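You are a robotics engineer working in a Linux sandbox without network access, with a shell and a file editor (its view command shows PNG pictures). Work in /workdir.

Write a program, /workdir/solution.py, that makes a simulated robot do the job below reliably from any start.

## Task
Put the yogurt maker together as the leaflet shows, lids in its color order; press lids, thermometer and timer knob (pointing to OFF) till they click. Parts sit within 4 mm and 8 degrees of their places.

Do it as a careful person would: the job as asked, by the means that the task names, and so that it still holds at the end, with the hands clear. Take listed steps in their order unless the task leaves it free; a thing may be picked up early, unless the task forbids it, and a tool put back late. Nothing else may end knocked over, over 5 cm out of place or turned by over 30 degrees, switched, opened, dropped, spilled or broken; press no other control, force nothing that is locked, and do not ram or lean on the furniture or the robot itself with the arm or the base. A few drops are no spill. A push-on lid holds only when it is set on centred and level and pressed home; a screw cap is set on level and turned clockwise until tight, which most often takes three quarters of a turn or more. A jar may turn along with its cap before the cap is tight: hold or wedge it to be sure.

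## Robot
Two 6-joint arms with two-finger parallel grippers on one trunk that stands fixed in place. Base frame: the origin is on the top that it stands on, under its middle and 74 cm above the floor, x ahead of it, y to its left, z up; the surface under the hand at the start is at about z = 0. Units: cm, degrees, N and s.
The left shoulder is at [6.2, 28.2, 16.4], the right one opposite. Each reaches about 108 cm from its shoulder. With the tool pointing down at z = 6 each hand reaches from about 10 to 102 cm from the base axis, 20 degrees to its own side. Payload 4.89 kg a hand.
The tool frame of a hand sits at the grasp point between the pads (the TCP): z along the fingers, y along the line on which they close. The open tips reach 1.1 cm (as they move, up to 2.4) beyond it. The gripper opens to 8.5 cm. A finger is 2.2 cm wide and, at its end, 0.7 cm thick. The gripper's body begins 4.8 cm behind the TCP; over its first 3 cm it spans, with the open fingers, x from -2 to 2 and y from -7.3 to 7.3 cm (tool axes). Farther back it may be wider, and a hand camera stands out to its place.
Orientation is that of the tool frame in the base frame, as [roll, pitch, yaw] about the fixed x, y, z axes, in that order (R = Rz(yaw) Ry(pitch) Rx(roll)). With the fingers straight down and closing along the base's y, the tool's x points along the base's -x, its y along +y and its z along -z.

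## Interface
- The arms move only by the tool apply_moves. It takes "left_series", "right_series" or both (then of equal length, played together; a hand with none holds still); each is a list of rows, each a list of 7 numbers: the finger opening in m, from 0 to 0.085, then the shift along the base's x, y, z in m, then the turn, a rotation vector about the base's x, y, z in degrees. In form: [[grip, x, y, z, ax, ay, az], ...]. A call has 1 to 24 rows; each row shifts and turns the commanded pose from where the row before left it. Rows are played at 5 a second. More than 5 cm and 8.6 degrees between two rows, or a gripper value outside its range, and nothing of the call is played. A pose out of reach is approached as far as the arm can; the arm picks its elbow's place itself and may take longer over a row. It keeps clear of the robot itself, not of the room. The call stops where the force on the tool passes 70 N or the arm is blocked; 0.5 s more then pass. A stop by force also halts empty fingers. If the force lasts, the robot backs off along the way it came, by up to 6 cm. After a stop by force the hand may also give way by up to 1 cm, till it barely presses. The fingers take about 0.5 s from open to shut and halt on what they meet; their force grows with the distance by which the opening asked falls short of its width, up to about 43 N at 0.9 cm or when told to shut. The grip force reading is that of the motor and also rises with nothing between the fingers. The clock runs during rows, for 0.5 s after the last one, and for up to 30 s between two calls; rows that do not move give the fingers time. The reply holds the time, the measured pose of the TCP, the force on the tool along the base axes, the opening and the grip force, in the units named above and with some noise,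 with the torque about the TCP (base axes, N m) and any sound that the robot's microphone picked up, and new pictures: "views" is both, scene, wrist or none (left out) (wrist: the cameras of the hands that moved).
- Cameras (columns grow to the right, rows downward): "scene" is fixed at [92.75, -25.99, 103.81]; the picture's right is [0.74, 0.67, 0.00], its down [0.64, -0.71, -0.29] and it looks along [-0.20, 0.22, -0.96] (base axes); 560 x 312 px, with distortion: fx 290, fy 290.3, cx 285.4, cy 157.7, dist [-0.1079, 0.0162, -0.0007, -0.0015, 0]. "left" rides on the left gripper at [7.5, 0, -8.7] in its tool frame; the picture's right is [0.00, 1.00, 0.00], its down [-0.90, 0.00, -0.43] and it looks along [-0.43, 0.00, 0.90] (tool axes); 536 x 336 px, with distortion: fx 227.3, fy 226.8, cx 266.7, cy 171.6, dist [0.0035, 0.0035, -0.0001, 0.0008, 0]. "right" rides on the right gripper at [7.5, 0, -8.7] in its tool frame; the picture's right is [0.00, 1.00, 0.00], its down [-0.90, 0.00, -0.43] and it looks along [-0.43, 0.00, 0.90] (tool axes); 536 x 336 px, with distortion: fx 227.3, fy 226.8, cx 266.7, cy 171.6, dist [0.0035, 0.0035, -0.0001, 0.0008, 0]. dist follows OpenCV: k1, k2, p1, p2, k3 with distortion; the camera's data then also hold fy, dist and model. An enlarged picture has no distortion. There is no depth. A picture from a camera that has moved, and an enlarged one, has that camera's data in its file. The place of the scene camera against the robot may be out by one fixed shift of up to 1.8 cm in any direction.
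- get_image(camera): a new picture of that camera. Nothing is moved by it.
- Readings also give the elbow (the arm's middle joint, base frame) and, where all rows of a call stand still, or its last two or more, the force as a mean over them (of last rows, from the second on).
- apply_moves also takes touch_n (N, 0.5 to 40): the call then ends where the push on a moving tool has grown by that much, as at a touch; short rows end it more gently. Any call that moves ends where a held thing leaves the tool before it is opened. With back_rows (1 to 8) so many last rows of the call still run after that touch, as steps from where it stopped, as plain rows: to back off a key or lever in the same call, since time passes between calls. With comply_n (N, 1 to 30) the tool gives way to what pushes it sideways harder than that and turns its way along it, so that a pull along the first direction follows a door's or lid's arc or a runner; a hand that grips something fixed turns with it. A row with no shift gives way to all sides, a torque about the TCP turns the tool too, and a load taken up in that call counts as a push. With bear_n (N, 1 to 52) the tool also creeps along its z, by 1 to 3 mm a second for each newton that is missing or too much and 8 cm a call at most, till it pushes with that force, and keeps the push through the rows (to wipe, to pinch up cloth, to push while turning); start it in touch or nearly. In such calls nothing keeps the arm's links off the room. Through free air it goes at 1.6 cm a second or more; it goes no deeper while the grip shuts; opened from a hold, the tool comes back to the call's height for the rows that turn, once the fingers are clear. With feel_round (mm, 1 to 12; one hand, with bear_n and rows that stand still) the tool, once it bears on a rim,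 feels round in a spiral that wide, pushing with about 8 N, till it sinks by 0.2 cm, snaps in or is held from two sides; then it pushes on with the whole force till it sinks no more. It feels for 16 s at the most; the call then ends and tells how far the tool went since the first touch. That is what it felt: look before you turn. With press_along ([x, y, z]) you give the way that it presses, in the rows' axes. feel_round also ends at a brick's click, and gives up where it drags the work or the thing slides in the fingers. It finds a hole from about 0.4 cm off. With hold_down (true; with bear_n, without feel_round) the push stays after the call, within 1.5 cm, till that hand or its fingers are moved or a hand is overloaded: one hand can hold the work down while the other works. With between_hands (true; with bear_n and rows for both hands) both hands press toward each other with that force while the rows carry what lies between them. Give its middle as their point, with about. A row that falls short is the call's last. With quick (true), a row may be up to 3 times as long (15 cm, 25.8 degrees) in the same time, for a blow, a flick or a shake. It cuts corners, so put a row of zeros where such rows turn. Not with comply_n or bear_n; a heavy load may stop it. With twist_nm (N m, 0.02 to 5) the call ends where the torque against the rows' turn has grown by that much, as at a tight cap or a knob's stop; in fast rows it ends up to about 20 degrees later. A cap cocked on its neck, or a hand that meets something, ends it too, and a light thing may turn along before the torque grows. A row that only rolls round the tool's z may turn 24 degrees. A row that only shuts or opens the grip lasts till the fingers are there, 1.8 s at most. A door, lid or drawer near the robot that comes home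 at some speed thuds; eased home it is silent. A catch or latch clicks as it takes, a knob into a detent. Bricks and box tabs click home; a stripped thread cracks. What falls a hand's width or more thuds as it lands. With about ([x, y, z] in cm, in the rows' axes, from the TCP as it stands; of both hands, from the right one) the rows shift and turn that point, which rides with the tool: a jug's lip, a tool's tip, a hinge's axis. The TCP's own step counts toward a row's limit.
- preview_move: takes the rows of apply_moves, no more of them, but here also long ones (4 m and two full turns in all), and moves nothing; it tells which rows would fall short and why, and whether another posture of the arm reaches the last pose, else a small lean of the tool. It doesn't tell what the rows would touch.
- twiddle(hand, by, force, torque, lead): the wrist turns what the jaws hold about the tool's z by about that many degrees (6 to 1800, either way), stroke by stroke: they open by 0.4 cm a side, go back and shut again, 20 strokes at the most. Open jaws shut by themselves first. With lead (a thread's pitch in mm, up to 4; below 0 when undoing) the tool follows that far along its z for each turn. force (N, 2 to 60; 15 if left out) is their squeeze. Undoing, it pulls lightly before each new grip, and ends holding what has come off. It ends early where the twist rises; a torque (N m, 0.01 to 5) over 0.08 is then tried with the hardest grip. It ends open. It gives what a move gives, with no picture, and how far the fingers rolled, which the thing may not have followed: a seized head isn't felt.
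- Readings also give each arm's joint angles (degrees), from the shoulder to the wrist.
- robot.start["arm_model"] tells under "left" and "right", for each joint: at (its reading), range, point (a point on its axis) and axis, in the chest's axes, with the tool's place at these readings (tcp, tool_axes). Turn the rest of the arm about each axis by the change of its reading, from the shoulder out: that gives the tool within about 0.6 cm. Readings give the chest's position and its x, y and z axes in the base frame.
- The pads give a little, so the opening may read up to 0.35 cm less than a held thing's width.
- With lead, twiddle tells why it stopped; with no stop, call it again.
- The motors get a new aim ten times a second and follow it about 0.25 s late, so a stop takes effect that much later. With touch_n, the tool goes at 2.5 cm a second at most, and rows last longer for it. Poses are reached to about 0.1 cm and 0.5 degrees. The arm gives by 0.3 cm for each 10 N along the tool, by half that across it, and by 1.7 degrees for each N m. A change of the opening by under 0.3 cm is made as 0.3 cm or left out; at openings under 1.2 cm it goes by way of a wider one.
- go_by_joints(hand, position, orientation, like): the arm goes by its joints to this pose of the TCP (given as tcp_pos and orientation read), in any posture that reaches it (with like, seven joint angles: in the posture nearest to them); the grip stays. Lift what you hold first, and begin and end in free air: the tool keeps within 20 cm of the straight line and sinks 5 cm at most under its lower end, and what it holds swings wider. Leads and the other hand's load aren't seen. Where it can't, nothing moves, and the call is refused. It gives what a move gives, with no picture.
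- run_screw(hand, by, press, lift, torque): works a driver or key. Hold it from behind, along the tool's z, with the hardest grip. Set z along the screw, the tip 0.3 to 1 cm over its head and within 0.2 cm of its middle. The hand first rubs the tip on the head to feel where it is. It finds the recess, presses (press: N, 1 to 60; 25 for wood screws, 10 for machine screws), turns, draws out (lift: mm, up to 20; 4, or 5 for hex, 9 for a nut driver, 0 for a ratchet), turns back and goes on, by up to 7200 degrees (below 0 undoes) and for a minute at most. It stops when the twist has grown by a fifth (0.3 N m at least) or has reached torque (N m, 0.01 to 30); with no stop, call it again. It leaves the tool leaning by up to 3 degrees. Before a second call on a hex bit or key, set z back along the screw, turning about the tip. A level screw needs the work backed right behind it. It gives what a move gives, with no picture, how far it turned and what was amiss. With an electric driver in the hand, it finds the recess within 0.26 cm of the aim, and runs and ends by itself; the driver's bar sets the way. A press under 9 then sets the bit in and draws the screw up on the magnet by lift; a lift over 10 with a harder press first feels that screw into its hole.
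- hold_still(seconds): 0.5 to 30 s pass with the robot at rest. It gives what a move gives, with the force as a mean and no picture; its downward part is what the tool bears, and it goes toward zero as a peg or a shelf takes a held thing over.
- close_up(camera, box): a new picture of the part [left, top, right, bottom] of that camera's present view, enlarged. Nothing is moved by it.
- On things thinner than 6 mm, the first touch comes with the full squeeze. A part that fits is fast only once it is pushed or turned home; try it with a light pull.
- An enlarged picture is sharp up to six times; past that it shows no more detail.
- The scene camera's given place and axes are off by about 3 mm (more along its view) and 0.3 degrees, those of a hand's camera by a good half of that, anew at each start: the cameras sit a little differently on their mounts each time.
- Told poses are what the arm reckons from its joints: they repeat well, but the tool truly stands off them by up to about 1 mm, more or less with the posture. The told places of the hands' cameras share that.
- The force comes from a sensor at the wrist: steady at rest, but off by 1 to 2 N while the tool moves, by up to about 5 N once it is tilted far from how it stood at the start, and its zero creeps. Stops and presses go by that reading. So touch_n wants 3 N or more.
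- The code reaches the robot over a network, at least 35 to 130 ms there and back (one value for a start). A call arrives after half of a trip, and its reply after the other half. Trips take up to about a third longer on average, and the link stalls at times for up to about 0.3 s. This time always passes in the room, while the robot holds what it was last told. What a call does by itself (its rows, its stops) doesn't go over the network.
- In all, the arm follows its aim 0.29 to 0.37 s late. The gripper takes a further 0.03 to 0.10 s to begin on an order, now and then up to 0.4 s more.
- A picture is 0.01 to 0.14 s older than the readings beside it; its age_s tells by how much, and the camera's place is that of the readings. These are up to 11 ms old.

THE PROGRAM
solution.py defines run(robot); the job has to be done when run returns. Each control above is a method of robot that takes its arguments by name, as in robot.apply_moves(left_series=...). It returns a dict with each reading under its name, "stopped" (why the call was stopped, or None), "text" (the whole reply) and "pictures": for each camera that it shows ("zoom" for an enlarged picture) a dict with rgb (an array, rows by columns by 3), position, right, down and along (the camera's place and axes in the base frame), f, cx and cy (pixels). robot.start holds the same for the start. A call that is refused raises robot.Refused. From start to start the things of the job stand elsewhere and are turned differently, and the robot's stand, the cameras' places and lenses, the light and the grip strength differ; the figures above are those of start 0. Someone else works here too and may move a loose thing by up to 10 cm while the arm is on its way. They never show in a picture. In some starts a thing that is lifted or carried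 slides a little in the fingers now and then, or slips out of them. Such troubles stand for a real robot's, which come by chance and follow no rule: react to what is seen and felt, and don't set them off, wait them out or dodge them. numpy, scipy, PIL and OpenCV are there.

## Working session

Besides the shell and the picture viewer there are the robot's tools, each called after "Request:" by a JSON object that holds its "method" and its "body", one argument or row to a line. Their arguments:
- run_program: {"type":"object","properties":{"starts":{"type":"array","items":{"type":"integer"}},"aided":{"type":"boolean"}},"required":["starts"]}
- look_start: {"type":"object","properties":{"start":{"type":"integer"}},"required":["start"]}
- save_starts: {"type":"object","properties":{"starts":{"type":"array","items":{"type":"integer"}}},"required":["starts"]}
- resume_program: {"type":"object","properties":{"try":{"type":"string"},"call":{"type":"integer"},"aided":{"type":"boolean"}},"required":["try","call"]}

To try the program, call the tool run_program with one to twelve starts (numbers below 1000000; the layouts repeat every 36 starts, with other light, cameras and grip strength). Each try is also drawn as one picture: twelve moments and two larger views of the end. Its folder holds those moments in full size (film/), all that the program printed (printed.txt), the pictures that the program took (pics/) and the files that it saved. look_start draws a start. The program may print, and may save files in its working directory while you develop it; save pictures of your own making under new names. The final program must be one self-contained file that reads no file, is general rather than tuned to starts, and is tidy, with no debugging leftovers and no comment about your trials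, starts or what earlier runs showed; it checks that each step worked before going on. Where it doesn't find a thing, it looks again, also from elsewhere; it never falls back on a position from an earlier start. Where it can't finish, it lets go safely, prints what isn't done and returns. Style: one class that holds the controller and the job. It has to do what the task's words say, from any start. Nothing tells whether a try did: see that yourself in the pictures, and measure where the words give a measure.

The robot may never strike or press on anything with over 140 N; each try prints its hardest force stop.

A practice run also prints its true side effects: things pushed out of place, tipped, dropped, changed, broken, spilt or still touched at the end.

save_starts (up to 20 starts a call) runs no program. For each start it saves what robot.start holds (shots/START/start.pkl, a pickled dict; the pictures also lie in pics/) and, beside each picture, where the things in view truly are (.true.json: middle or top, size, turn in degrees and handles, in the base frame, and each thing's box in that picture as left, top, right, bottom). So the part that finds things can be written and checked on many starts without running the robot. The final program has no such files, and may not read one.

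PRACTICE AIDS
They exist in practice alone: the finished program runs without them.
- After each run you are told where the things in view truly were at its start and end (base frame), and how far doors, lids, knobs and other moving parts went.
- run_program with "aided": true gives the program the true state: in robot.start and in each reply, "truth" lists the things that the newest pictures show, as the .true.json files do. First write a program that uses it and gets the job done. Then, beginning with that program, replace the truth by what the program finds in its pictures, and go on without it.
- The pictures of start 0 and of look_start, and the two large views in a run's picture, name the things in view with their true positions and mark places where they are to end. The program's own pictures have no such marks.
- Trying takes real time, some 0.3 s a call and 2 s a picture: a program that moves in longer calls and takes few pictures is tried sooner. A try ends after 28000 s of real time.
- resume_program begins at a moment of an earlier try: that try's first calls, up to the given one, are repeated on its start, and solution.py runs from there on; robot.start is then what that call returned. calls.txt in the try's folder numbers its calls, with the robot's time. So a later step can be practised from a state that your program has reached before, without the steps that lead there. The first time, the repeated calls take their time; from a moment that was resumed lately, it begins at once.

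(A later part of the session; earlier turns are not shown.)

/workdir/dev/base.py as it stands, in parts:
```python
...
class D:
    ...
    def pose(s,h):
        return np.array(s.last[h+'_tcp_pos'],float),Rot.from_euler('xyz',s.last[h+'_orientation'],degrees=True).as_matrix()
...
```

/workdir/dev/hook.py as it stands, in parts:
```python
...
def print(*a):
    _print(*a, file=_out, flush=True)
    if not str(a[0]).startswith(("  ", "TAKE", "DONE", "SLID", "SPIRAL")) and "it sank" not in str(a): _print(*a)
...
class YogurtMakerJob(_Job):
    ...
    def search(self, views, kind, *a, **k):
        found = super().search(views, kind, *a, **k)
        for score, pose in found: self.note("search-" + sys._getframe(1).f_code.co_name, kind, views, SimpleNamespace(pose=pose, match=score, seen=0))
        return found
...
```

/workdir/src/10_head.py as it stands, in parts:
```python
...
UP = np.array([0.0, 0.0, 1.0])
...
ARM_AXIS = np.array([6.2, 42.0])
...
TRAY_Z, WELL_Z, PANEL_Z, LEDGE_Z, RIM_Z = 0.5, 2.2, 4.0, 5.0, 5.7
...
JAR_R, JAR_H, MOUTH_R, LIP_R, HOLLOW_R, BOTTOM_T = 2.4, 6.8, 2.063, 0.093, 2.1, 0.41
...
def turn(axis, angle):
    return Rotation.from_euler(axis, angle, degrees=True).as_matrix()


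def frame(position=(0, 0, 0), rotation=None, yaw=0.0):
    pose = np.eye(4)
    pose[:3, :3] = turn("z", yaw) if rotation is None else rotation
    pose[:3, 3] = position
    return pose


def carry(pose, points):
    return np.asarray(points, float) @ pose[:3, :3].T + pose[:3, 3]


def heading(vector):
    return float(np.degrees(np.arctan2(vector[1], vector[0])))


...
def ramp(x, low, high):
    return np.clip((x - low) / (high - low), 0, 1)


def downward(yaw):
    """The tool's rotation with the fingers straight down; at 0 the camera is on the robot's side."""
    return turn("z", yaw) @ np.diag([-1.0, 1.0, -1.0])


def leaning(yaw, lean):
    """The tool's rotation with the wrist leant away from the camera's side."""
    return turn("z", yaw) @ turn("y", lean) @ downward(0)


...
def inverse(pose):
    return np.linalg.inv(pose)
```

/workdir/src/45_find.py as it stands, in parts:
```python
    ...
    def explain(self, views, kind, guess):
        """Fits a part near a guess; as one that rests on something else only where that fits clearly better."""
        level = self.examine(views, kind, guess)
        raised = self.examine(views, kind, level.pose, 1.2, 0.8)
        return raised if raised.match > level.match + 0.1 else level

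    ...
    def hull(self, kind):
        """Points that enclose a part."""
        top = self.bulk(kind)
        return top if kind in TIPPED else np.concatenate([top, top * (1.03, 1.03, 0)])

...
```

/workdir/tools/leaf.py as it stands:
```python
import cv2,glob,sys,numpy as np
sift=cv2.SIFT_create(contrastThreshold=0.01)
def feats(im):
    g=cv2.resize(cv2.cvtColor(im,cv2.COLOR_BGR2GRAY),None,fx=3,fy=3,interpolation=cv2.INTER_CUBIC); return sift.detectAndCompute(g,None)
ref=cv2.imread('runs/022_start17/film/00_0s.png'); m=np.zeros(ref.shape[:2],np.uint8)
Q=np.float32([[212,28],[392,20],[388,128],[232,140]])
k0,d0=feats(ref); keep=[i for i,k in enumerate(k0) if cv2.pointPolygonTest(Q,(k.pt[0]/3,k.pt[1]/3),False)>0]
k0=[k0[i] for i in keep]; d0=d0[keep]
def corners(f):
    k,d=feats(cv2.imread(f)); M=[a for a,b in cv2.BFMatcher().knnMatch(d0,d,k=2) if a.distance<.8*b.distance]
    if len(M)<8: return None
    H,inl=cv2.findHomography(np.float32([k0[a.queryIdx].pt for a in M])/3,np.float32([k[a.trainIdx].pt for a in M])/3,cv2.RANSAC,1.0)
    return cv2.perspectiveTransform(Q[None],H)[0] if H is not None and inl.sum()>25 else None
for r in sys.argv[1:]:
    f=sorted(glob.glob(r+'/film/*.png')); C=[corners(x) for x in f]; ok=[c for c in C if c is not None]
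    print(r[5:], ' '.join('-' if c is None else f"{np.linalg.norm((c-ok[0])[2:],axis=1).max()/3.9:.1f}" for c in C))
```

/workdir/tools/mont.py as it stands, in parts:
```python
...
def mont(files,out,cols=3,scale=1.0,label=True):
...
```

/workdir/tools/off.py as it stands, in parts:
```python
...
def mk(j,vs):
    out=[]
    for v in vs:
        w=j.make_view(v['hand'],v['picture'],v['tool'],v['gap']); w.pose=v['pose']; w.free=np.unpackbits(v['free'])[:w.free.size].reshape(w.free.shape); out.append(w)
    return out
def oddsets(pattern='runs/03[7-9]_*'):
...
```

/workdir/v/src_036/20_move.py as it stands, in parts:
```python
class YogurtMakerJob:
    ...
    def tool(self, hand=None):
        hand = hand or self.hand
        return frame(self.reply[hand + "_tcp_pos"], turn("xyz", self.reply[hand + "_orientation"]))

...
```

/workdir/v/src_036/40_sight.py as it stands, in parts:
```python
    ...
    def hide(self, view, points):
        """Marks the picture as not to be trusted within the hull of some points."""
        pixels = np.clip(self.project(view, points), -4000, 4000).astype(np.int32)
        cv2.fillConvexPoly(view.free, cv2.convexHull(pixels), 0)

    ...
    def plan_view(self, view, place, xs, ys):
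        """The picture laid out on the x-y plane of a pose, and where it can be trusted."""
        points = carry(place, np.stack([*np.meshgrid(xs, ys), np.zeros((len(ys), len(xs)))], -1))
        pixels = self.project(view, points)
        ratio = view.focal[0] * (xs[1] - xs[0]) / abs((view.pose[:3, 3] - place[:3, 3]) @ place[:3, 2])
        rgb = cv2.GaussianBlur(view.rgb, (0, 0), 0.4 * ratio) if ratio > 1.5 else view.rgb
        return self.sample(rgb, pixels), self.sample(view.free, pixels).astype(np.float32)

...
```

View /workdir/v/a.png

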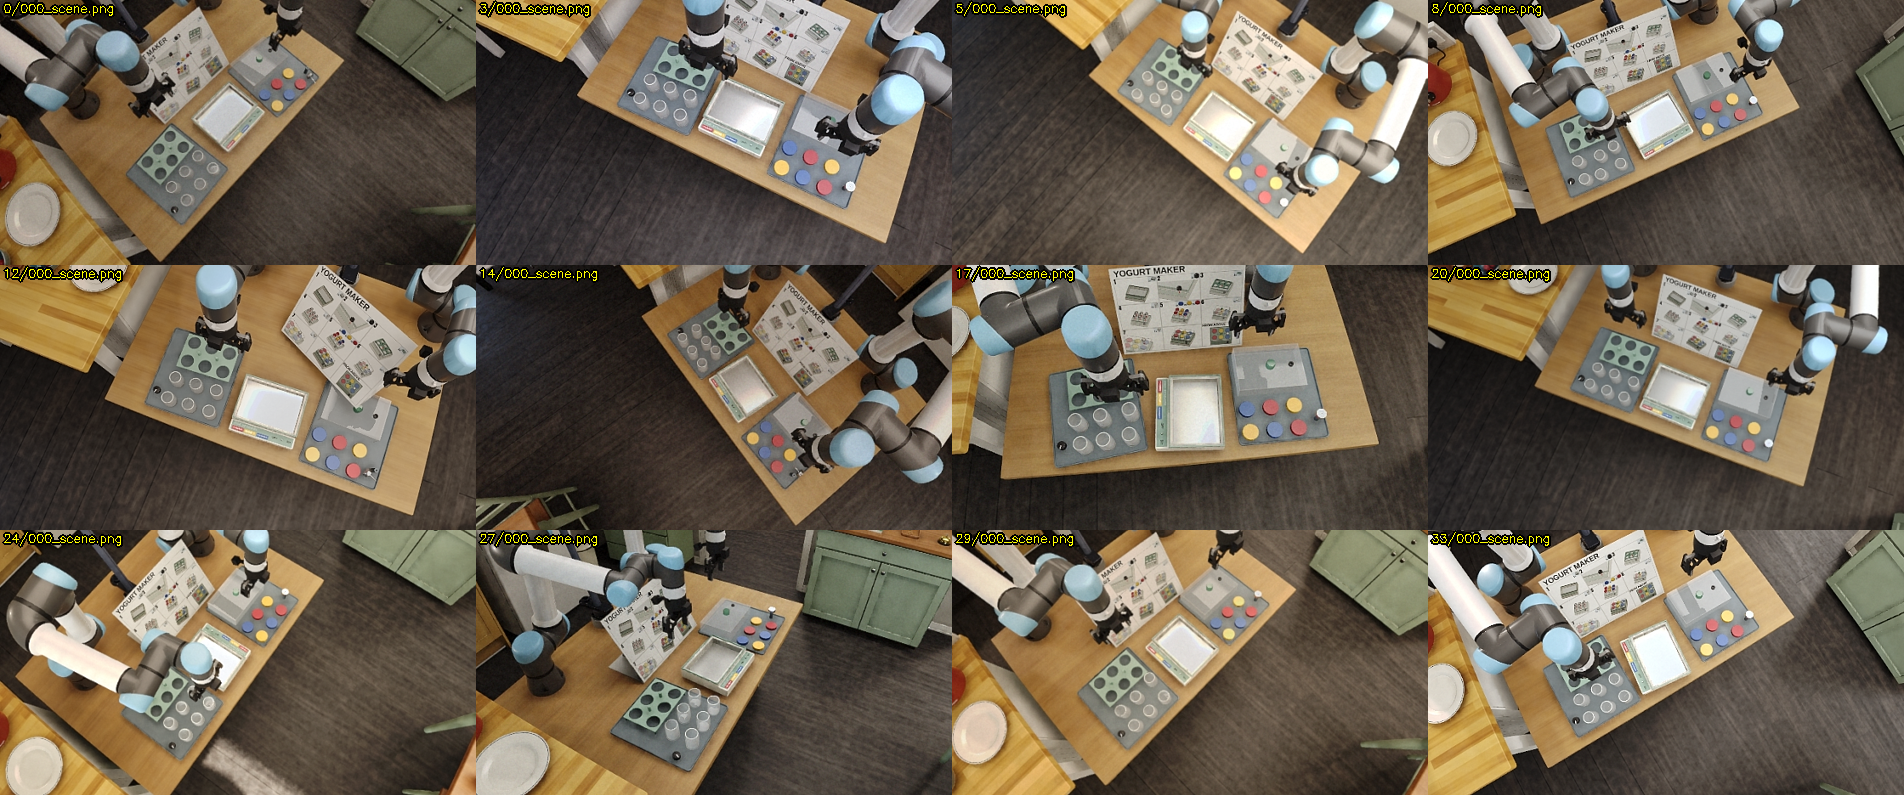

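```bash
cd /workdir; cat > tools/t31.py <<'E'
exec(open('tools/off.py').read())
def fore(tool,side=-1):
    z=tool[:3,2]; W=tool[:3,3]-24.2*z; rel=W[:2]-ARM_AXIS*(1,side)
    a=np.arctan2(rel[1],rel[0])+side*np.arcsin(13.3/np.linalg.norm(rel)); d=np.array([np.cos(a),np.sin(a),0]); n=-side*np.cross(UP,d)
    a5=np.cross(z,np.cross(UP,d)); a5/=np.linalg.norm(a5)
    return W, W-10*a5, W-10*a5-13.3*n
print('blocked',*fore(frame((71.36,-44.83,11.23),turn('xyz',[-179.7,42.8,-149.5]))))
print('check',*fore(frame((54.68,-12.73,25.6),downward(0))))
for spot in ((72,-44),(66,-38),(66,-30),(60,-22),(52,-30),(45,-34),(52,-42)):
    for yaw in (-90,-60,-30,0,30,45,60,90,120,150,180):
        print(spot,yaw,*fore(frame((*spot,5),leaning(yaw,-45))))
E
python3 tools/t31.py; python3 - <<'E'
import pickle,glob,numpy as np,re
for f in sorted(glob.glob('/workdir/runs/03[1-8]*/log.txt')):
    L=open(f).read().split('\n')
    for i,l in enumerate(L):
        if l.startswith('TAKE jar') and 'lean 45' in l:
            at=[x for x in L[i:i+4] if ' take jar at' in x][0]; nxt=[x for x in L[i+1:i+30] if x.startswith(('Trying','TAKE','STOP'))][:1]
            print(f[14:-8],re.search(r'at (\[.*?\])',at).group(1),nxt[0][:60] if nxt else '')
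E
```

```text
blocked [ 57.13 -53.07  28.99] [ 49.17 -49.    24.49] [ 43.12 -60.85  24.49]
check [ 54.68 -12.73  49.8 ] [ 45.14 -15.74  49.8 ] [ 49.15 -28.43  49.8 ]
(72, -44) -90 [ 72.   -26.89  22.11] [ 62.01 -27.16  22.39] [ 62.37 -40.46  22.39]
(72, -44) -60 [ 63.44 -29.18  22.11] [ 54.53 -29.11  17.59] [ 54.41 -42.41  17.59]
(72, -44) -30 [ 57.18 -35.44  22.11] [ 49.91 -34.46  15.32] [ 48.13 -47.65  15.32]
(72, -44) 0 [ 54.89 -44.    22.11] [ 48.   -41.74  15.22] [ 43.85 -54.37  15.22]
(72, -44) 30 [ 57.18 -52.56  22.11] [ 49.35 -48.65  17.28] [ 43.41 -60.55  17.28]
(72, -44) 45 [ 59.9  -56.1   22.11] [ 51.45 -51.5   19.39] [ 45.09 -63.18  19.39]
(72, -44) 60 [ 63.44 -58.82  22.11] [ 54.72 -53.93  21.98] [ 48.22 -65.54  21.98]
(72, -44) 90 [ 72.   -61.11  22.11] [ 63.93 -56.93  26.29] [ 57.82 -68.74  26.29]
(72, -44) 120 [ 80.56 -58.82  22.11] [ 73.34 -55.79  28.34] [ 68.19 -68.05  28.34]
(72, -44) 150 [ 86.82 -52.56  22.11] [ 79.96 -50.48  29.09] [ 76.1  -63.2   29.09]
(72, -44) 180 [ 89.11 -44.    22.11] [ 82.1  -42.69  29.12] [ 79.65 -55.76  29.12]
(66, -38) -90 [ 66.   -20.89  22.11] [ 56.16 -22.16  23.38] [ 57.86 -35.35  23.38]
(66, -38) -60 [ 57.44 -23.18  22.11] [ 48.23 -24.16  18.35] [ 49.63 -37.39  18.35]
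(66, -38) -30 [ 51.18 -29.44  22.11] [ 43.65 -29.32  15.53] [ 43.43 -42.62  15.53]
(66, -38) 0 [ 48.89 -38.    22.11] [ 41.91 -36.42  15.13] [ 38.98 -49.4   15.13]
(66, -38) 30 [ 51.18 -46.56  22.11] [ 43.29 -43.23  16.95] [ 38.12 -55.48  16.95]
(66, -38) 45 [ 53.9  -50.1   22.11] [ 45.34 -46.    18.96] [ 39.6  -58.    18.96]
(66, -38) 60 [ 57.44 -52.82  22.11] [ 48.52 -48.34  21.53] [ 42.56 -60.23  21.53]
(66, -38) 90 [ 66.   -55.11  22.11] [ 57.64 -51.23  25.99] [ 52.04 -63.29  25.99]
(66, -38) 120 [ 74.56 -52.82  22.11] [ 67.1 -50.1  28.2] [ 62.54 -62.59  28.2 ]
(66, -38) 150 [ 80.82 -46.56  22.11] [ 73.81 -44.84  29.04] [ 70.65 -57.76  29.04]
(66, -38) 180 [ 83.11 -38.    22.11] [ 76.07 -37.14  29.16] [ 74.45 -50.34  29.16]
(66, -30) -90 [ 66.   -12.89  22.11] [ 56.6  -15.3   24.53] [ 59.91 -28.19  24.53]
(66, -30) -60 [ 57.44 -15.18  22.11] [ 48.09 -17.57  19.5 ] [ 51.38 -30.46  19.5 ]
(66, -30) -30 [ 51.18 -21.44  22.11] [ 43.38 -22.67  15.97] [ 45.45 -35.81  15.97]
(66, -30) 0 [ 48.89 -30.    22.11] [ 41.82 -29.78  15.04] [ 41.41 -43.08  15.04]
(66, -30) 30 [ 51.18 -38.56  22.11] [ 43.32 -36.77  16.19] [ 40.38 -49.75  16.19]
(66, -30) 45 [ 53.9  -42.1   22.11] [ 45.25 -39.57  17.78] [ 41.51 -52.33  17.78]
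(66, -30) 60 [ 57.44 -44.82  22.11] [ 48.14 -41.76  20.1 ] [ 43.99 -54.4   20.1 ]
(66, -30) 90 [ 66.   -47.11  22.11] [ 56.88 -44.2   25.02] [ 52.84 -56.88  25.02]
(66, -30) 120 [ 74.56 -44.82  22.11] [ 66.55 -42.89  27.79] [ 63.43 -55.82  27.79]
(66, -30) 150 [ 80.82 -38.56  22.11] [ 73.54 -37.58  28.9 ] [ 71.78 -50.77  28.9 ]
(66, -30) 180 [ 83.11 -30.    22.11] [ 76.04 -29.88  29.18] [ 75.82 -43.18  29.18]
(60, -22) -90 [60.   -4.89 22.11] [51.41 -8.51 25.73] [ 56.58 -20.76  25.73]
(60, -22) -60 [51.44 -7.18 22.11] [ 42.36 -11.24  21.09] [ 47.8  -23.38  21.09]
(60, -22) -30 [ 45.18 -13.44  22.11] [ 37.28 -16.36  16.72] [ 41.88 -28.84  16.72]
(60, -22) 0 [ 42.89 -22.    22.11] [ 35.87 -23.24  15.1 ] [ 38.19 -36.34  15.1 ]
(60, -22) 30 [ 45.18 -30.56  22.11] [ 37.54 -30.19  15.68] [ 36.9  -43.47  15.68]
(60, -22) 45 [ 47.9  -34.1   22.11] [ 39.43 -32.98  16.92] [ 37.69 -46.16  16.92]
(60, -22) 60 [ 51.44 -36.82  22.11] [ 42.12 -35.1   18.94] [ 39.71 -48.18  18.94]
(60, -22) 90 [ 60.   -39.11  22.11] [ 50.37 -37.2   24.02] [ 47.78 -50.25  24.02]
(60, -22) 120 [ 68.56 -36.82  22.11] [ 60.09 -35.7   27.31] [ 58.35 -48.89  27.31]
(60, -22) 150 [ 74.82 -30.56  22.11] [ 67.31 -30.35  28.72] [ 66.95 -43.65  28.72]
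(60, -22) 180 [ 77.11 -22.    22.11] [ 70.06 -22.66  29.17] [ 71.3  -35.9   29.17]
(52, -30) -90 [ 52.   -12.89  22.11] [ 42.94 -15.88  25.1 ] [ 47.1  -28.51  25.1 ]
(52, -30) -60 [ 43.44 -15.18  22.11] [ 34.15 -18.36  20.22] [ 38.46 -30.95  20.22]
(52, -30) -30 [ 37.18 -21.44  22.11] [ 29.32 -23.2   16.18] [ 32.22 -36.18  16.18]
(52, -30) 0 [ 34.89 -30.    22.11] [ 27.82 -29.68  15.04] [ 27.21 -42.96  15.04]
(52, -30) 30 [ 37.18 -38.56  22.11] [ 29.27 -35.85  16.62] [ 24.96 -48.43  16.62]
(52, -30) 45 [ 39.9  -42.1   22.11] [ 31.29 -38.37  18.66] [ 26.   -50.58  18.66]
(52, -30) 60 [ 43.44 -44.82  22.11] [ 34.43 -40.58  21.28] [ 28.77 -52.61  21.28]
(52, -30) 90 [ 52.   -47.11  22.11] [ 43.44 -43.45  25.77] [ 38.21 -55.68  25.77]
(52, -30) 120 [ 60.56 -44.82  22.11] [ 52.85 -42.45  28.02] [ 48.93 -55.16  28.02]
(52, -30) 150 [ 66.82 -38.56  22.11] [ 59.62 -37.36  28.95] [ 57.44 -50.48  28.95]
(52, -30) 180 [ 69.11 -30.    22.11] [ 62.04 -29.85  29.18] [ 61.77 -43.15  29.18]
(45, -34) -90 [ 45.   -16.89  22.11] [ 35.75 -19.57  24.8 ] [ 39.46 -32.35  24.8 ]
(45, -34) -60 [ 36.44 -19.18  22.11] [ 27.11 -21.94  19.84] [ 30.88 -34.7   19.84]
(45, -34) -30 [ 30.18 -25.44  22.11] [ 22.41 -26.46  15.9 ] [ 24.14 -39.65  15.9 ]
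(45, -34) 0 [ 27.89 -34.    22.11] [ 20.94 -32.15  15.16] [ 17.52 -45.01  15.16]
(45, -34) 30 [ 30.18 -42.56  22.11] [ 22.64 -37.27  18.22] [ 15.01 -48.17  18.22]
(45, -34) 45 [ 32.9  -46.1   22.11] [ 25.1  -39.96  20.94] [ 16.87 -50.4   20.94]
(45, -34) 60 [ 36.44 -48.82  22.11] [ 28.65 -42.71  23.51] [ 20.44 -53.17  23.51]
(45, -34) 90 [ 45.   -51.11  22.11] [ 37.6  -46.36  26.87] [ 30.41 -57.55  26.87]
(45, -34) 120 [ 53.56 -48.82  22.11] [ 46.48 -45.62  28.42] [ 41.   -57.74  28.42]
(45, -34) 150 [ 59.82 -42.56  22.11] [ 52.87 -40.7   29.06] [ 49.44 -53.55  29.06]
(45, -34) 180 [ 62.11 -34.    22.11] [ 55.06 -33.32  29.17] [ 53.79 -46.56  29.17]
(52, -42) -90 [ 52.   -24.89  22.11] [ 42.07 -25.71  22.93] [ 43.16 -38.96  22.93]
(52, -42) -60 [ 43.44 -27.18  22.11] [ 34.38 -27.55  17.9 ] [ 34.92 -40.84  17.9 ]
(52, -42) -30 [ 37.18 -33.44  22.11] [ 29.96 -32.3   15.29] [ 27.88 -45.44  15.29]
(52, -42) 0 [ 34.89 -42.    22.11] [ 28.26 -38.53  15.48] [ 22.09 -50.31  15.48]
(52, -42) 30 [ 37.18 -50.56  22.11] [ 29.92 -44.49  18.86] [ 21.4  -54.7   18.86]
(52, -42) 45 [ 39.9  -54.1   22.11] [ 32.43 -47.48  21.51] [ 23.61 -57.43  21.51]
(52, -42) 60 [ 43.44 -56.82  22.11] [ 36.04 -50.37  24.  ] [ 27.3  -60.39  24.  ]
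(52, -42) 90 [ 52.   -59.11  22.11] [ 45.06 -54.02  27.2 ] [ 37.19 -64.74  27.2 ]
(52, -42) 120 [ 60.56 -56.82  22.11] [ 53.91 -53.15  28.62] [ 47.48 -64.79  28.62]
(52, -42) 150 [ 66.82 -50.56  22.11] [ 60.15 -48.05  29.13] [ 55.48 -60.5   29.13]
(52, -42) 180 [ 69.11 -42.    22.11] [ 62.12 -40.49  29.1 ] [ 59.31 -53.49  29.1 ]
037_start15 [ 54.05 -27.71   2.9 ] TAKE jar c351 t=750.0 yaw 0 lean 0 room 1.79
037_start15 [ 51.92 -28.9    2.96] TAKE jar c489 t=1055.6 yaw 0 lean 0 room 2.83
037_start15 [ 54.54 -28.41   3.03] TAKE jar c632 t=1378.1 yaw 0 lean 0 room 9.00
037_start2 [ 63.92 -39.88   2.9 ] TAKE jar c403 t=855.4 yaw 0 lean 0 room 9.00
037_start28 [ 44.53 -27.15   3.03] Trying again: something is in the hand's way
037_start28 [ 59.38 -28.13   3.02] TAKE jar c528 t=1189.0 yaw 0 lean 0 room 5.55
037_start28 [ 59.29 -27.95   2.9 ] TAKE jar c657 t=1510.2 yaw 0 lean 0 room 8.31
038_start14 [ 48.42 -26.98   2.9 ] Trying again: a pose is out of reach
038_start14 [ 60.39 -20.28   2.9 ] TAKE jar c310 t=621.6 yaw 0 lean 0 room 3.61
038_start14 [ 53.45 -26.94   2.9 ] Trying again: a pose is out of reach
038_start14 [ 58.66 -27.57   2.9 ] TAKE jar c682 t=1378.7 yaw 0 lean 0 room 5.84
038_start17 [ 40.04 -24.03   2.98] Trying again: something is in the hand's way
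038_start17 [ 54.54 -23.71   2.9 ] TAKE jar c437 t=882.7 yaw 0 lean 0 room 8.32
038_start17 [ 59.3  -36.33   3.44] STOP c523 1076.1 stopped in row 15 (right hand): the arm was
038_start17 [ 54.66 -23.63   2.99] TAKE jar c606 t=1285.6 yaw 0 lean 0 room 4.66
038_start17 [ 54.7 -23.7   2.9] TAKE jar c671 t=1412.8 yaw 0 lean 0 room 4.82
038_start17 [ 54.54 -23.6    2.98] TAKE jar c755 t=1608.7 yaw 0 lean 0 room 4.64
038_start17 [ 54.33 -23.66   2.9 ] TAKE jar c815 t=1728.5 yaw 0 lean 0 room 9.00
038_start20 [ 54.58 -32.84   2.9 ] TAKE jar c173 t=335.2 yaw 0 lean 0 room 7.98
038_start20 [ 54.55 -32.79   2.9 ] TAKE jar c277 t=545.9 yaw 0 lean 0 room 7.91
038_start20 [ 70.   -33.42   3.05] TAKE jar c534 t=1051.2 yaw 0 lean 0 room 9.00
038_start27 [ 53.63 -34.67   2.9 ] TAKE jar c186 t=352.0 yaw 0 lean 0 room 8.01
038_start27 [ 71.96 -49.12   3.42] STOP c493 988.4 stopped in row 16 (right hand): the arm was 
038_start27 [ 68.29 -36.12   2.9 ] TAKE jar c569 t=1177.7 yaw 0 lean 0 room 4.39
038_start27 [ 68.31 -34.51   2.9 ] TAKE jar c692 t=1441.1 yaw 0 lean 0 room 9.00
038_start3 [ 37.8  -38.37   2.87] Trying again: something is in the hand's way
038_start3 [ 54.29 -38.19   2.92] TAKE jar c462 t=1023.9 yaw 0 lean 0 room 8.85
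038_start3 [ 53.67 -37.99   2.91] TAKE jar c545 t=1198.4 yaw 0 lean 0 room 9.00
038_start3 [ 51.05 -37.94   2.91] TAKE jar c622 t=1392.8 yaw 0 lean 0 room 9.00
038_start5 [ 68.86 -43.23   3.47] STOP c399 816.0 stopped in row 4 (right hand): the held thin
038_start5 [ 63.68 -28.86   2.87] TAKE jar c468 t=988.7 yaw 0 lean 0 room 7.45
038_start5 [ 69.81 -28.88   2.9 ] TAKE jar c531 t=1121.8 yaw 0 lean 0 room 9.00
```

```bash
cd /workdir; cat > tools/t32.py <<'E'
exec(open('tools/off.py').read())
j=J(); S=oddsets('runs/038*'); print(len(S))
def changes(view,before,k=3):
    now,old=(cv2.GaussianBlur(v.rgb,(0,0),0.7)+8 for v in (view,before))
    old*=np.median(now/old,(0,1)); near=np.ones((k,k))
    return 128*now/np.clip(now,cv2.erode(old,near),cv2.dilate(old,near))
ims=[]
for name,e,o in S:
    c=np.array(o['true']['centre']); print(name,carry(inverse(e['base']),c),o['true']['tilt'],len(e['known']),[np.round(a['tool'][:3,3]-b['tool'][:3,3],2) for a,b in zip(e['wide'],e['bare'])])
for name,e,o in [S[i] for i in (0,1,5,8)]:
    for v,b in zip(mk(j,e['wide']),mk(j,e['bare'])): ims.append(np.clip(128+2.5*(changes(v,b)-128),0,255)[:,:,::-1].astype(np.uint8))
cv2.imwrite('v/a.png',np.vstack([np.hstack(ims[i:i+3]) for i in range(0,len(ims),3)]))
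E
python3 tools/t32.py; python3 tools/leaf.py runs/038*
```

```text
16
038_start14 [-7.43 -4.44  5.9 ] 56 5 [array([0.13, 0.08, 0.05]), array([-0.08, -0.08, -0.09]), array([-0.02, -0.12, -0.11])]
038_start14 [ 0.67 -4.05  5.9 ] 54 5 [array([-0.13, -0.22,  0.05]), array([ 0.  , -0.01, -0.17]), array([ 0.06, -0.05,  0.  ])]
038_start14 [-6.42  4.26  6.  ] 52 5 [array([0.03, 0.09, 0.06]), array([-0.04,  0.01, -0.1 ]), array([ 0.09, -0.07, -0.1 ])]
038_start14 [-14.44   0.69   4.5 ] 3 5 [array([-0.12, -0.08, -0.21]), array([-0.01, -0.12, -0.06]), array([ 0.03, -0.06, -0.05])]
038_start14 [-5.35 -2.52  6.8 ] 90 5 [array([-0.16, -0.04, -0.18]), array([-0.09, -0.03, -0.07]), array([ 0.02, -0.09, -0.02])]
038_start17 [ 6.21 -4.15  6.2 ] 46 5 [array([ 0.07, -0.09, -0.09]), array([ 0.01, -0.04,  0.13]), array([ 0.03, -0.06, -0.03])]
038_start20 [-6.61 -0.8   6.7 ] 90 5 [array([-0.03, -0.04, -0.02]), array([-0.1 , -0.03, -0.06]), array([-0.12, -0.01,  0.11])]
038_start20 [-0.21 -3.24  5.9 ] 56 5 [array([-0.16, -0.1 , -0.14]), array([0.05, 0.09, 0.  ]), array([-0.12,  0.11, -0.02])]
038_start20 [-6.93 -0.51  7.8 ] 0 5 [array([ 0.05, -0.02, -0.09]), array([-0.01,  0.05,  0.03]), array([0.  , 0.05, 0.03])]
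038_start27 [ 1.13 -4.44  6.3 ] 72 5 [array([-0.14,  0.15, -0.23]), array([-0.01,  0.01,  0.12]), array([-0.08, -0.03, -0.05])]
038_start27 [-14.61 -10.39   4.1 ] 28 5 [array([ 0.09, -0.12, -0.14]), array([-0.04,  0.02,  0.05]), array([-0.11,  0.01, -0.06])]
038_start27 [-16.24  -1.25   3.4 ] 65 5 [array([-0.12, -0.06, -0.01]), array([-0.04,  0.09,  0.  ]), array([-0.06, -0.05,  0.08])]
038_start3 [-2.67 -4.4   6.7 ] 90 5 [array([0.  , 0.11, 0.1 ]), array([0.05, 0.01, 0.03]), array([ 0.04,  0.02, -0.04])]
038_start3 [-6.97 -4.91  6.2 ] 43 4 [array([ 0.09, -0.06, -0.13]), array([-0.07, -0.02,  0.03]), array([-0.07, -0.02, -0.03])]
038_start5 [-6.44 -0.64  7.8 ] 0 5 [array([-0.08, -0.12,  0.08]), array([ 0.04, -0.02, -0.03]), array([0.01, 0.04, 0.  ])]
038_start5 [-3.79 -8.28  9.1 ] 0 5 [array([ 0.05,  0.05, -0.07]), array([ 0.07, -0.15, -0.06]), array([-0.06, -0.04, -0.05])]
038_start14 0.0 - 0.2 0.5 0.1 0.1 0.1 - 0.1 0.1 - 0.0
038_start17 0.0 2.5 2.5 2.5 2.5 2.5 2.7 2.5 2.6 2.5 2.5 2.5
038_start20 0.0 - 0.2 0.1 - 0.1 0.4 0.7 0.3 0.2 0.6 0.0
038_start27 0.0 - - - - - - - - - - 0.1
038_start3 0.0 3.7 3.3 3.4 3.4 3.6 3.4 3.3 3.4 3.6 3.7 3.6
038_start5 0.0 - 0.4 0.3 0.2 - 0.3 0.2 0.2 0.3 0.2 0.2
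```

View /workdir/v/a.png

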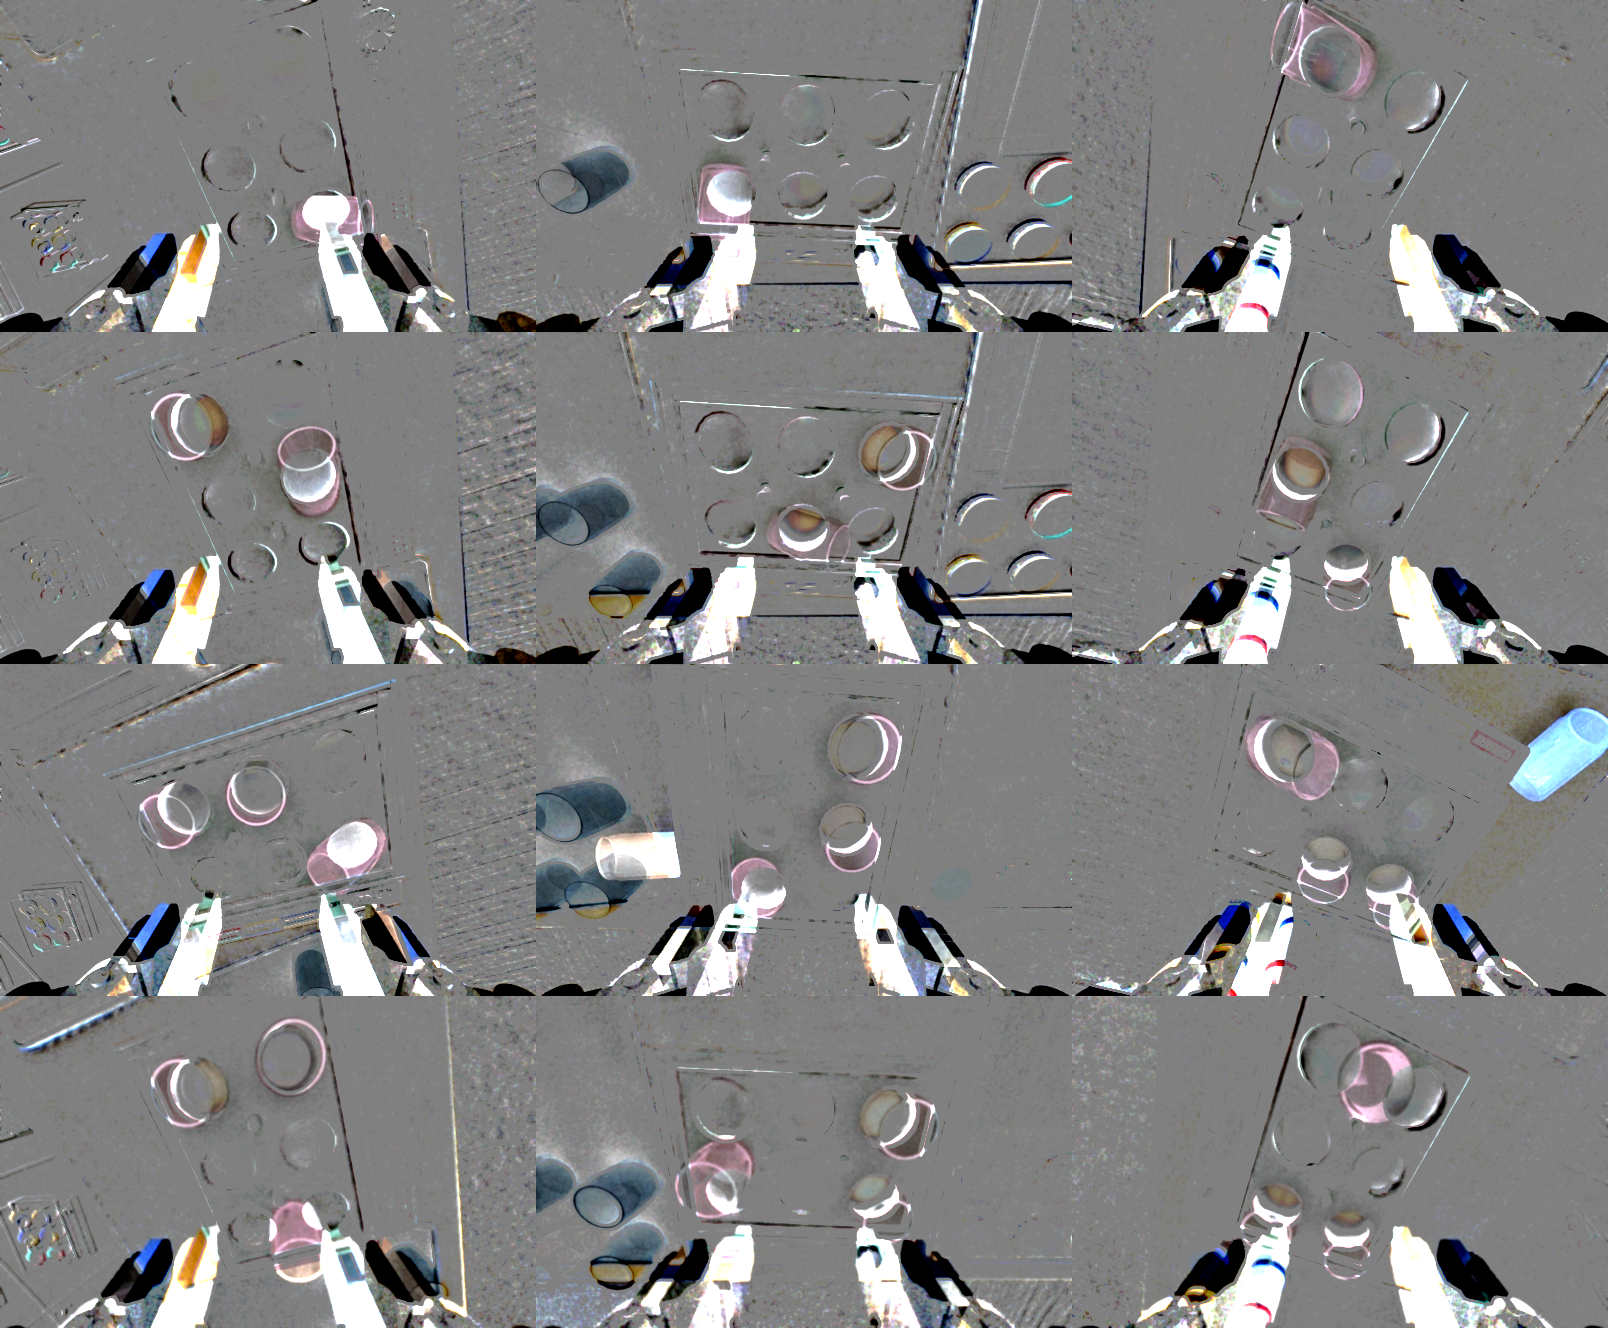

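```bash
cd /workdir; cat > tools/t33.py <<'E'
exec(open('tools/off.py').read())
j=J(); S=oddsets('runs/038*')
MODE=sys.argv[1]; LO,HI=float(sys.argv[2]),float(sys.argv[3])
def newly_pale(self, view, before, place, steps):
    (now, free), (old, was_free) = (self.plan_view(v, place, steps, steps) for v in (view, before))
    now, old = (np.log(cv2.GaussianBlur(rgb, (0, 0), 1.0) + 8) for rgb in (now, old))
    old += np.median((now - old)[free * was_free > 0], 0)
    gain = (now - cv2.dilate(old, np.ones((3, 3)))).max(2)
    if MODE=='abs': gain=np.maximum(gain,0.5*(cv2.erode(old, np.ones((3, 3)))-now).max(2))
    return (2 * ramp(gain, LO, HI) - 1) * free * was_free
def silhouette(eyes, points, marks, start):
    rng=np.random.default_rng(0)
    best=np.array([[*start,0,0,0]],float); spread=np.array([1.5,1.5,2,1,1,1])
    for _ in range(7):
        trials=best[rng.integers(len(best),size=1500)]+spread*rng.normal(size=(1500,6))
        trials[:,3:]/=np.linalg.norm(trials[:,3:],axis=1,keepdims=True)
        score=0
        for eye,mark in zip(eyes,marks):
            rays=(points-eye).astype(np.float32); rays/=np.linalg.norm(rays,axis=1,keepdims=True)
            way=(trials[:,:3]-eye).astype(np.float32); axis=trials[:,3:].astype(np.float32)
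            slope=axis@rays.T; level=np.sum(way*axis,1,keepdims=True); ahead=way@rays.T
            nearest=(ahead-level*slope)/(1.0001-slope**2)
            t=np.clip(nearest,*np.sort([(level-JAR_H/2)/slope,(level+JAR_H/2)/slope],0))
            miss=np.sum(way*way,1,keepdims=True)-2*t*ahead+t*t-(t*slope-level)**2
            score=score+(miss<JAR_R**2)@mark
        best=trials[np.argsort(-score)[:40]]; spread=spread*0.55
    return score.max(),best[0]
ims=[]
for name,e,o in S:
    t0=time.time(); views,bare=mk(j,e['wide']),mk(j,e['bare']); place=frame(e['base'][:3,3]+RIM_Z*UP); steps=np.arange(-24,24,0.15)
    for v in views:
        for p in e['known']: j.hide(v,carry(p,j.hull('jar')))
    marks=np.array([newly_pale(j,v,b,place,steps) for v,b in zip(views,bare)])
    heat=cv2.GaussianBlur(np.maximum(marks,-0.3).mean(0),(0,0),12); r,c=np.unravel_index(heat.argmax(),heat.shape)
    grid=carry(place,np.stack([*np.meshgrid(steps,steps),0*heat],-1)); start=grid[r,c]
    keep=(np.linalg.norm(grid-start,axis=2)<10)&(np.indices(heat.shape)%3==0).all(0)
    sc,b=silhouette([v.pose[:3,3] for v in views],grid[keep],marks[:,keep].astype(np.float32),start)
    true=o['pose']; m=carry(true,3.4*UP); ang=np.degrees(np.arccos(abs(b[3:]@true[:3,2])))
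    near=mk(j,o['near']); out=[]
    for s in (1,-1):
        ax=s*b[3:]; pose=frame(b[:3],turn('z',heading(ax))@turn('y',np.degrees(np.arccos(ax[2]))))@frame(-3.4*UP)
        fit=j.explain(near,'jar',pose); out.append(f"m{fit.match:.2f} d{np.linalg.norm(fit.pose[:3,3]-true[:3,3]):.2f} a{np.degrees(np.arccos(min(1,fit.pose[:3,2]@true[:3,2]))):.0f}")
    print(name,o['true']['tilt'],f'heat {heat.max():.2f} off {np.linalg.norm((start-m)[:2]):.1f} score {sc*.45**2/3:.1f} err',b[:3]-m,f'ang {ang:.0f}',out,f'{time.time()-t0:.1f}s',flush=True)
    ims.append((127+127*marks.transpose(1,2,0)).astype(np.uint8))
mont(ims,'v/a.png',6,1)
E
python3 tools/t33.py pos 0.02 0.08 > v/o1.txt 2>&1 & python3 tools/t33.py abs 0.02 0.08 > v/o2.txt 2>&1; wait; cat v/o1.txt v/o2.txt
```

```text
038_start14 56 heat 0.30 off 0.6 score 8.1 err [ 0.34 -0.34 -0.64] ang 3 ['m0.44 d6.93 a177', 'm0.50 d0.52 a3'] 7.4s
038_start14 54 heat 0.18 off 1.0 score -0.1 err [ 0.69 -1.01 -3.68] ang 56 ['m0.34 d2.56 a125', 'm0.33 d5.31 a56'] 7.7s
038_start14 52 heat 0.41 off 0.6 score 12.2 err [-0.97 -1.03 -3.18] ang 53 ['m0.30 d2.74 a127', 'm0.33 d5.02 a53'] 7.4s
038_start14 3 heat 0.46 off 0.5 score 18.5 err [-0.17 -1.73  0.78] ang 48 ['m0.27 d4.21 a48', 'm0.24 d6.53 a132'] 7.2s
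038_start14 90 heat 0.53 off 0.4 score 19.7 err [ 0.4  -0.05 -0.5 ] ang 18 ['m0.45 d7.23 a174', 'm0.43 d0.64 a18'] 6.3s
038_start17 46 heat 0.33 off 0.5 score 12.3 err [ 0.19 -0.02 -0.26] ang 5 ['m0.74 d0.03 a1', 'm0.48 d6.58 a177'] 6.6s
038_start20 90 heat 0.62 off 0.5 score 24.4 err [ 0.03 -0.14 -0.4 ] ang 6 ['m0.59 d0.00 a0', 'm0.38 d6.79 a174'] 7.1s
038_start20 56 heat 0.28 off 0.4 score 5.2 err [ 1.25 -0.04 -2.41] ang 37 ['m0.26 d3.72 a143', 'm0.28 d3.84 a37'] 6.9s
038_start20 0 heat 0.32 off 0.5 score 10.8 err [ 0.08 -0.29 -0.44] ang 7 ['m0.75 d0.03 a0', 'm0.37 d6.35 a173'] 6.8s
038_start27 72 heat 0.40 off 0.8 score 9.9 err [ 0.36 -0.01 -0.6 ] ang 10 ['m0.41 d6.69 a172', 'm0.65 d0.26 a2'] 6.6s
038_start27 28 heat 0.15 off 2.3 score 6.3 err [-0.36  0.89  1.08] ang 4 ['m0.34 d7.89 a176', 'm0.55 d0.25 a2'] 7.1s
038_start27 65 heat 0.33 off 0.9 score 14.7 err [-0.14 -1.37 -0.17] ang 34 ['m0.31 d6.27 a140', 'm0.33 d1.10 a36'] 7.0s
038_start3 90 heat 0.45 off 1.0 score 13.2 err [ 0.19 -0.74 -1.22] ang 86 ['m0.33 d5.28 a94', 'm0.35 d3.44 a85'] 7.0s
038_start3 43 heat 0.23 off 0.2 score 3.6 err [ 1.13 -2.57 -5.65] ang 52 ['m0.30 d3.00 a129', 'm0.34 d8.28 a52'] 7.4s
038_start5 0 heat 0.18 off 0.6 score 1.8 err [ 0.07 -0.45 -2.13] ang 16 ['m0.39 d1.30 a4', 'm0.28 d4.59 a164'] 8.8s
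038_start5 0 heat 0.09 off 15.4 score 1.9 err [  0.72 -19.05  -8.65] ang 44 ['m0.17 d21.04 a45', 'm0.21 d15.97 a141'] 4.7s
038_start14 56 heat 0.33 off 0.5 score 10.5 err [-0.05 -0.68 -2.12] ang 22 ['m0.43 d1.37 a22', 'm0.37 d6.62 a158'] 7.3s
038_start14 54 heat 0.30 off 1.2 score 6.3 err [ 1.19 -0.57 -3.37] ang 65 ['m0.32 d2.54 a115', 'm0.33 d5.63 a65'] 7.6s
038_start14 52 heat 0.44 off 0.5 score 13.9 err [-0.63 -1.08 -3.35] ang 51 ['m0.36 d4.94 a51', 'm0.32 d2.84 a129'] 6.4s
038_start14 3 heat 0.48 off 0.6 score 21.2 err [ 0.89 -1.7   1.71] ang 70 ['m0.23 d6.09 a70', 'm0.21 d6.37 a110'] 6.7s
038_start14 90 heat 0.58 off 0.4 score 22.5 err [0.03 0.72 0.27] ang 19 ['m0.35 d0.90 a17', 'm0.36 d7.18 a166'] 6.2s
038_start17 46 heat 0.38 off 16.3 score 15.6 err [ -6.45 -11.31   3.55] ang 87 ['m0.28 d14.51 a93', 'm0.45 d16.90 a87'] 6.4s
038_start20 90 heat 0.64 off 0.5 score 27.4 err [-0.06 -0.09 -0.22] ang 8 ['m0.60 d0.01 a0', 'm0.34 d6.73 a172'] 6.5s
038_start20 56 heat 0.30 off 0.6 score 6.5 err [-0.33 -0.61 -1.51] ang 51 ['m0.31 d6.35 a128', 'm0.29 d1.34 a51'] 6.3s
038_start20 0 heat 0.33 off 0.5 score 12.5 err [ 0.07 -0.24 -0.21] ang 5 ['m0.75 d0.02 a0', 'm0.35 d6.58 a175'] 7.5s
038_start27 72 heat 0.42 off 0.7 score 12.8 err [ 0.33  0.07 -0.57] ang 7 ['m0.40 d6.68 a173', 'm0.72 d0.00 a0'] 6.2s
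038_start27 28 heat 0.23 off 3.7 score 16.0 err [-5.93 -0.82  5.92] ang 39 ['m0.17 d11.05 a40', 'm0.12 d11.72 a139'] 6.0s
038_start27 65 heat 0.35 off 0.6 score 16.5 err [0.38 0.71 3.97] ang 50 ['m0.20 d2.75 a50', 'm0.24 d9.41 a132'] 6.6s
038_start3 90 heat 0.46 off 0.8 score 14.3 err [ 0.33 -0.77 -1.64] ang 87 ['m0.36 d5.67 a93', 'm0.36 d2.85 a86'] 6.4s
038_start3 43 heat 0.30 off 0.4 score 7.5 err [ 0.34 -1.35 -3.56] ang 58 ['m0.33 d2.60 a122', 'm0.37 d6.11 a58'] 7.0s
038_start5 0 heat 0.20 off 0.6 score 3.8 err [ 0.04 -0.48 -2.18] ang 15 ['m0.33 d2.41 a15', 'm0.30 d4.54 a165'] 7.1s
038_start5 0 heat 0.17 off 16.9 score 8.7 err [ -2.91 -14.85  -1.41] ang 48 ['m0.23 d16.24 a48', 'm0.26 d12.92 a130'] 7.0s
```

```bash
cd /workdir; cat > tools/t34.py <<'E'
exec(open('tools/off.py').read())
j=J(); S=oddsets('runs/038*')
ims=[]
for name,e,o in [S[i] for i in (1,2,3,7,12,13,14,15)]:
    views,bare=mk(j,e['wide']),mk(j,e['bare']); c=o['true']['centre']; place=frame((c[0],c[1],RIM_Z)); steps=np.arange(-8,8,0.08)
    for v in views:
        for p in e['known']: j.hide(v,carry(p,j.hull('jar')))
    row=[];row2=[]
    for v,b in zip(views,bare):
        (now, free), (old, was_free) = (j.plan_view(w, place, steps, steps) for w in (v, b))
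        now, old = (np.log(cv2.GaussianBlur(rgb, (0, 0), 1.0) + 8) for rgb in (now, old))
        old += np.median((now - old)[free * was_free > 0], 0)
        d=now-np.clip(now,cv2.erode(old,np.ones((3,3))),cv2.dilate(old,np.ones((3,3))))
        row.append((np.clip(128+600*d,0,255)*(0.4+0.6*free*was_free)[...,None])[...,::-1].astype(np.uint8))
    ims+=row
mont(ims,'v/a.png',6,1.4)
E
python3 tools/t34.py
```

```text
(no output)
```

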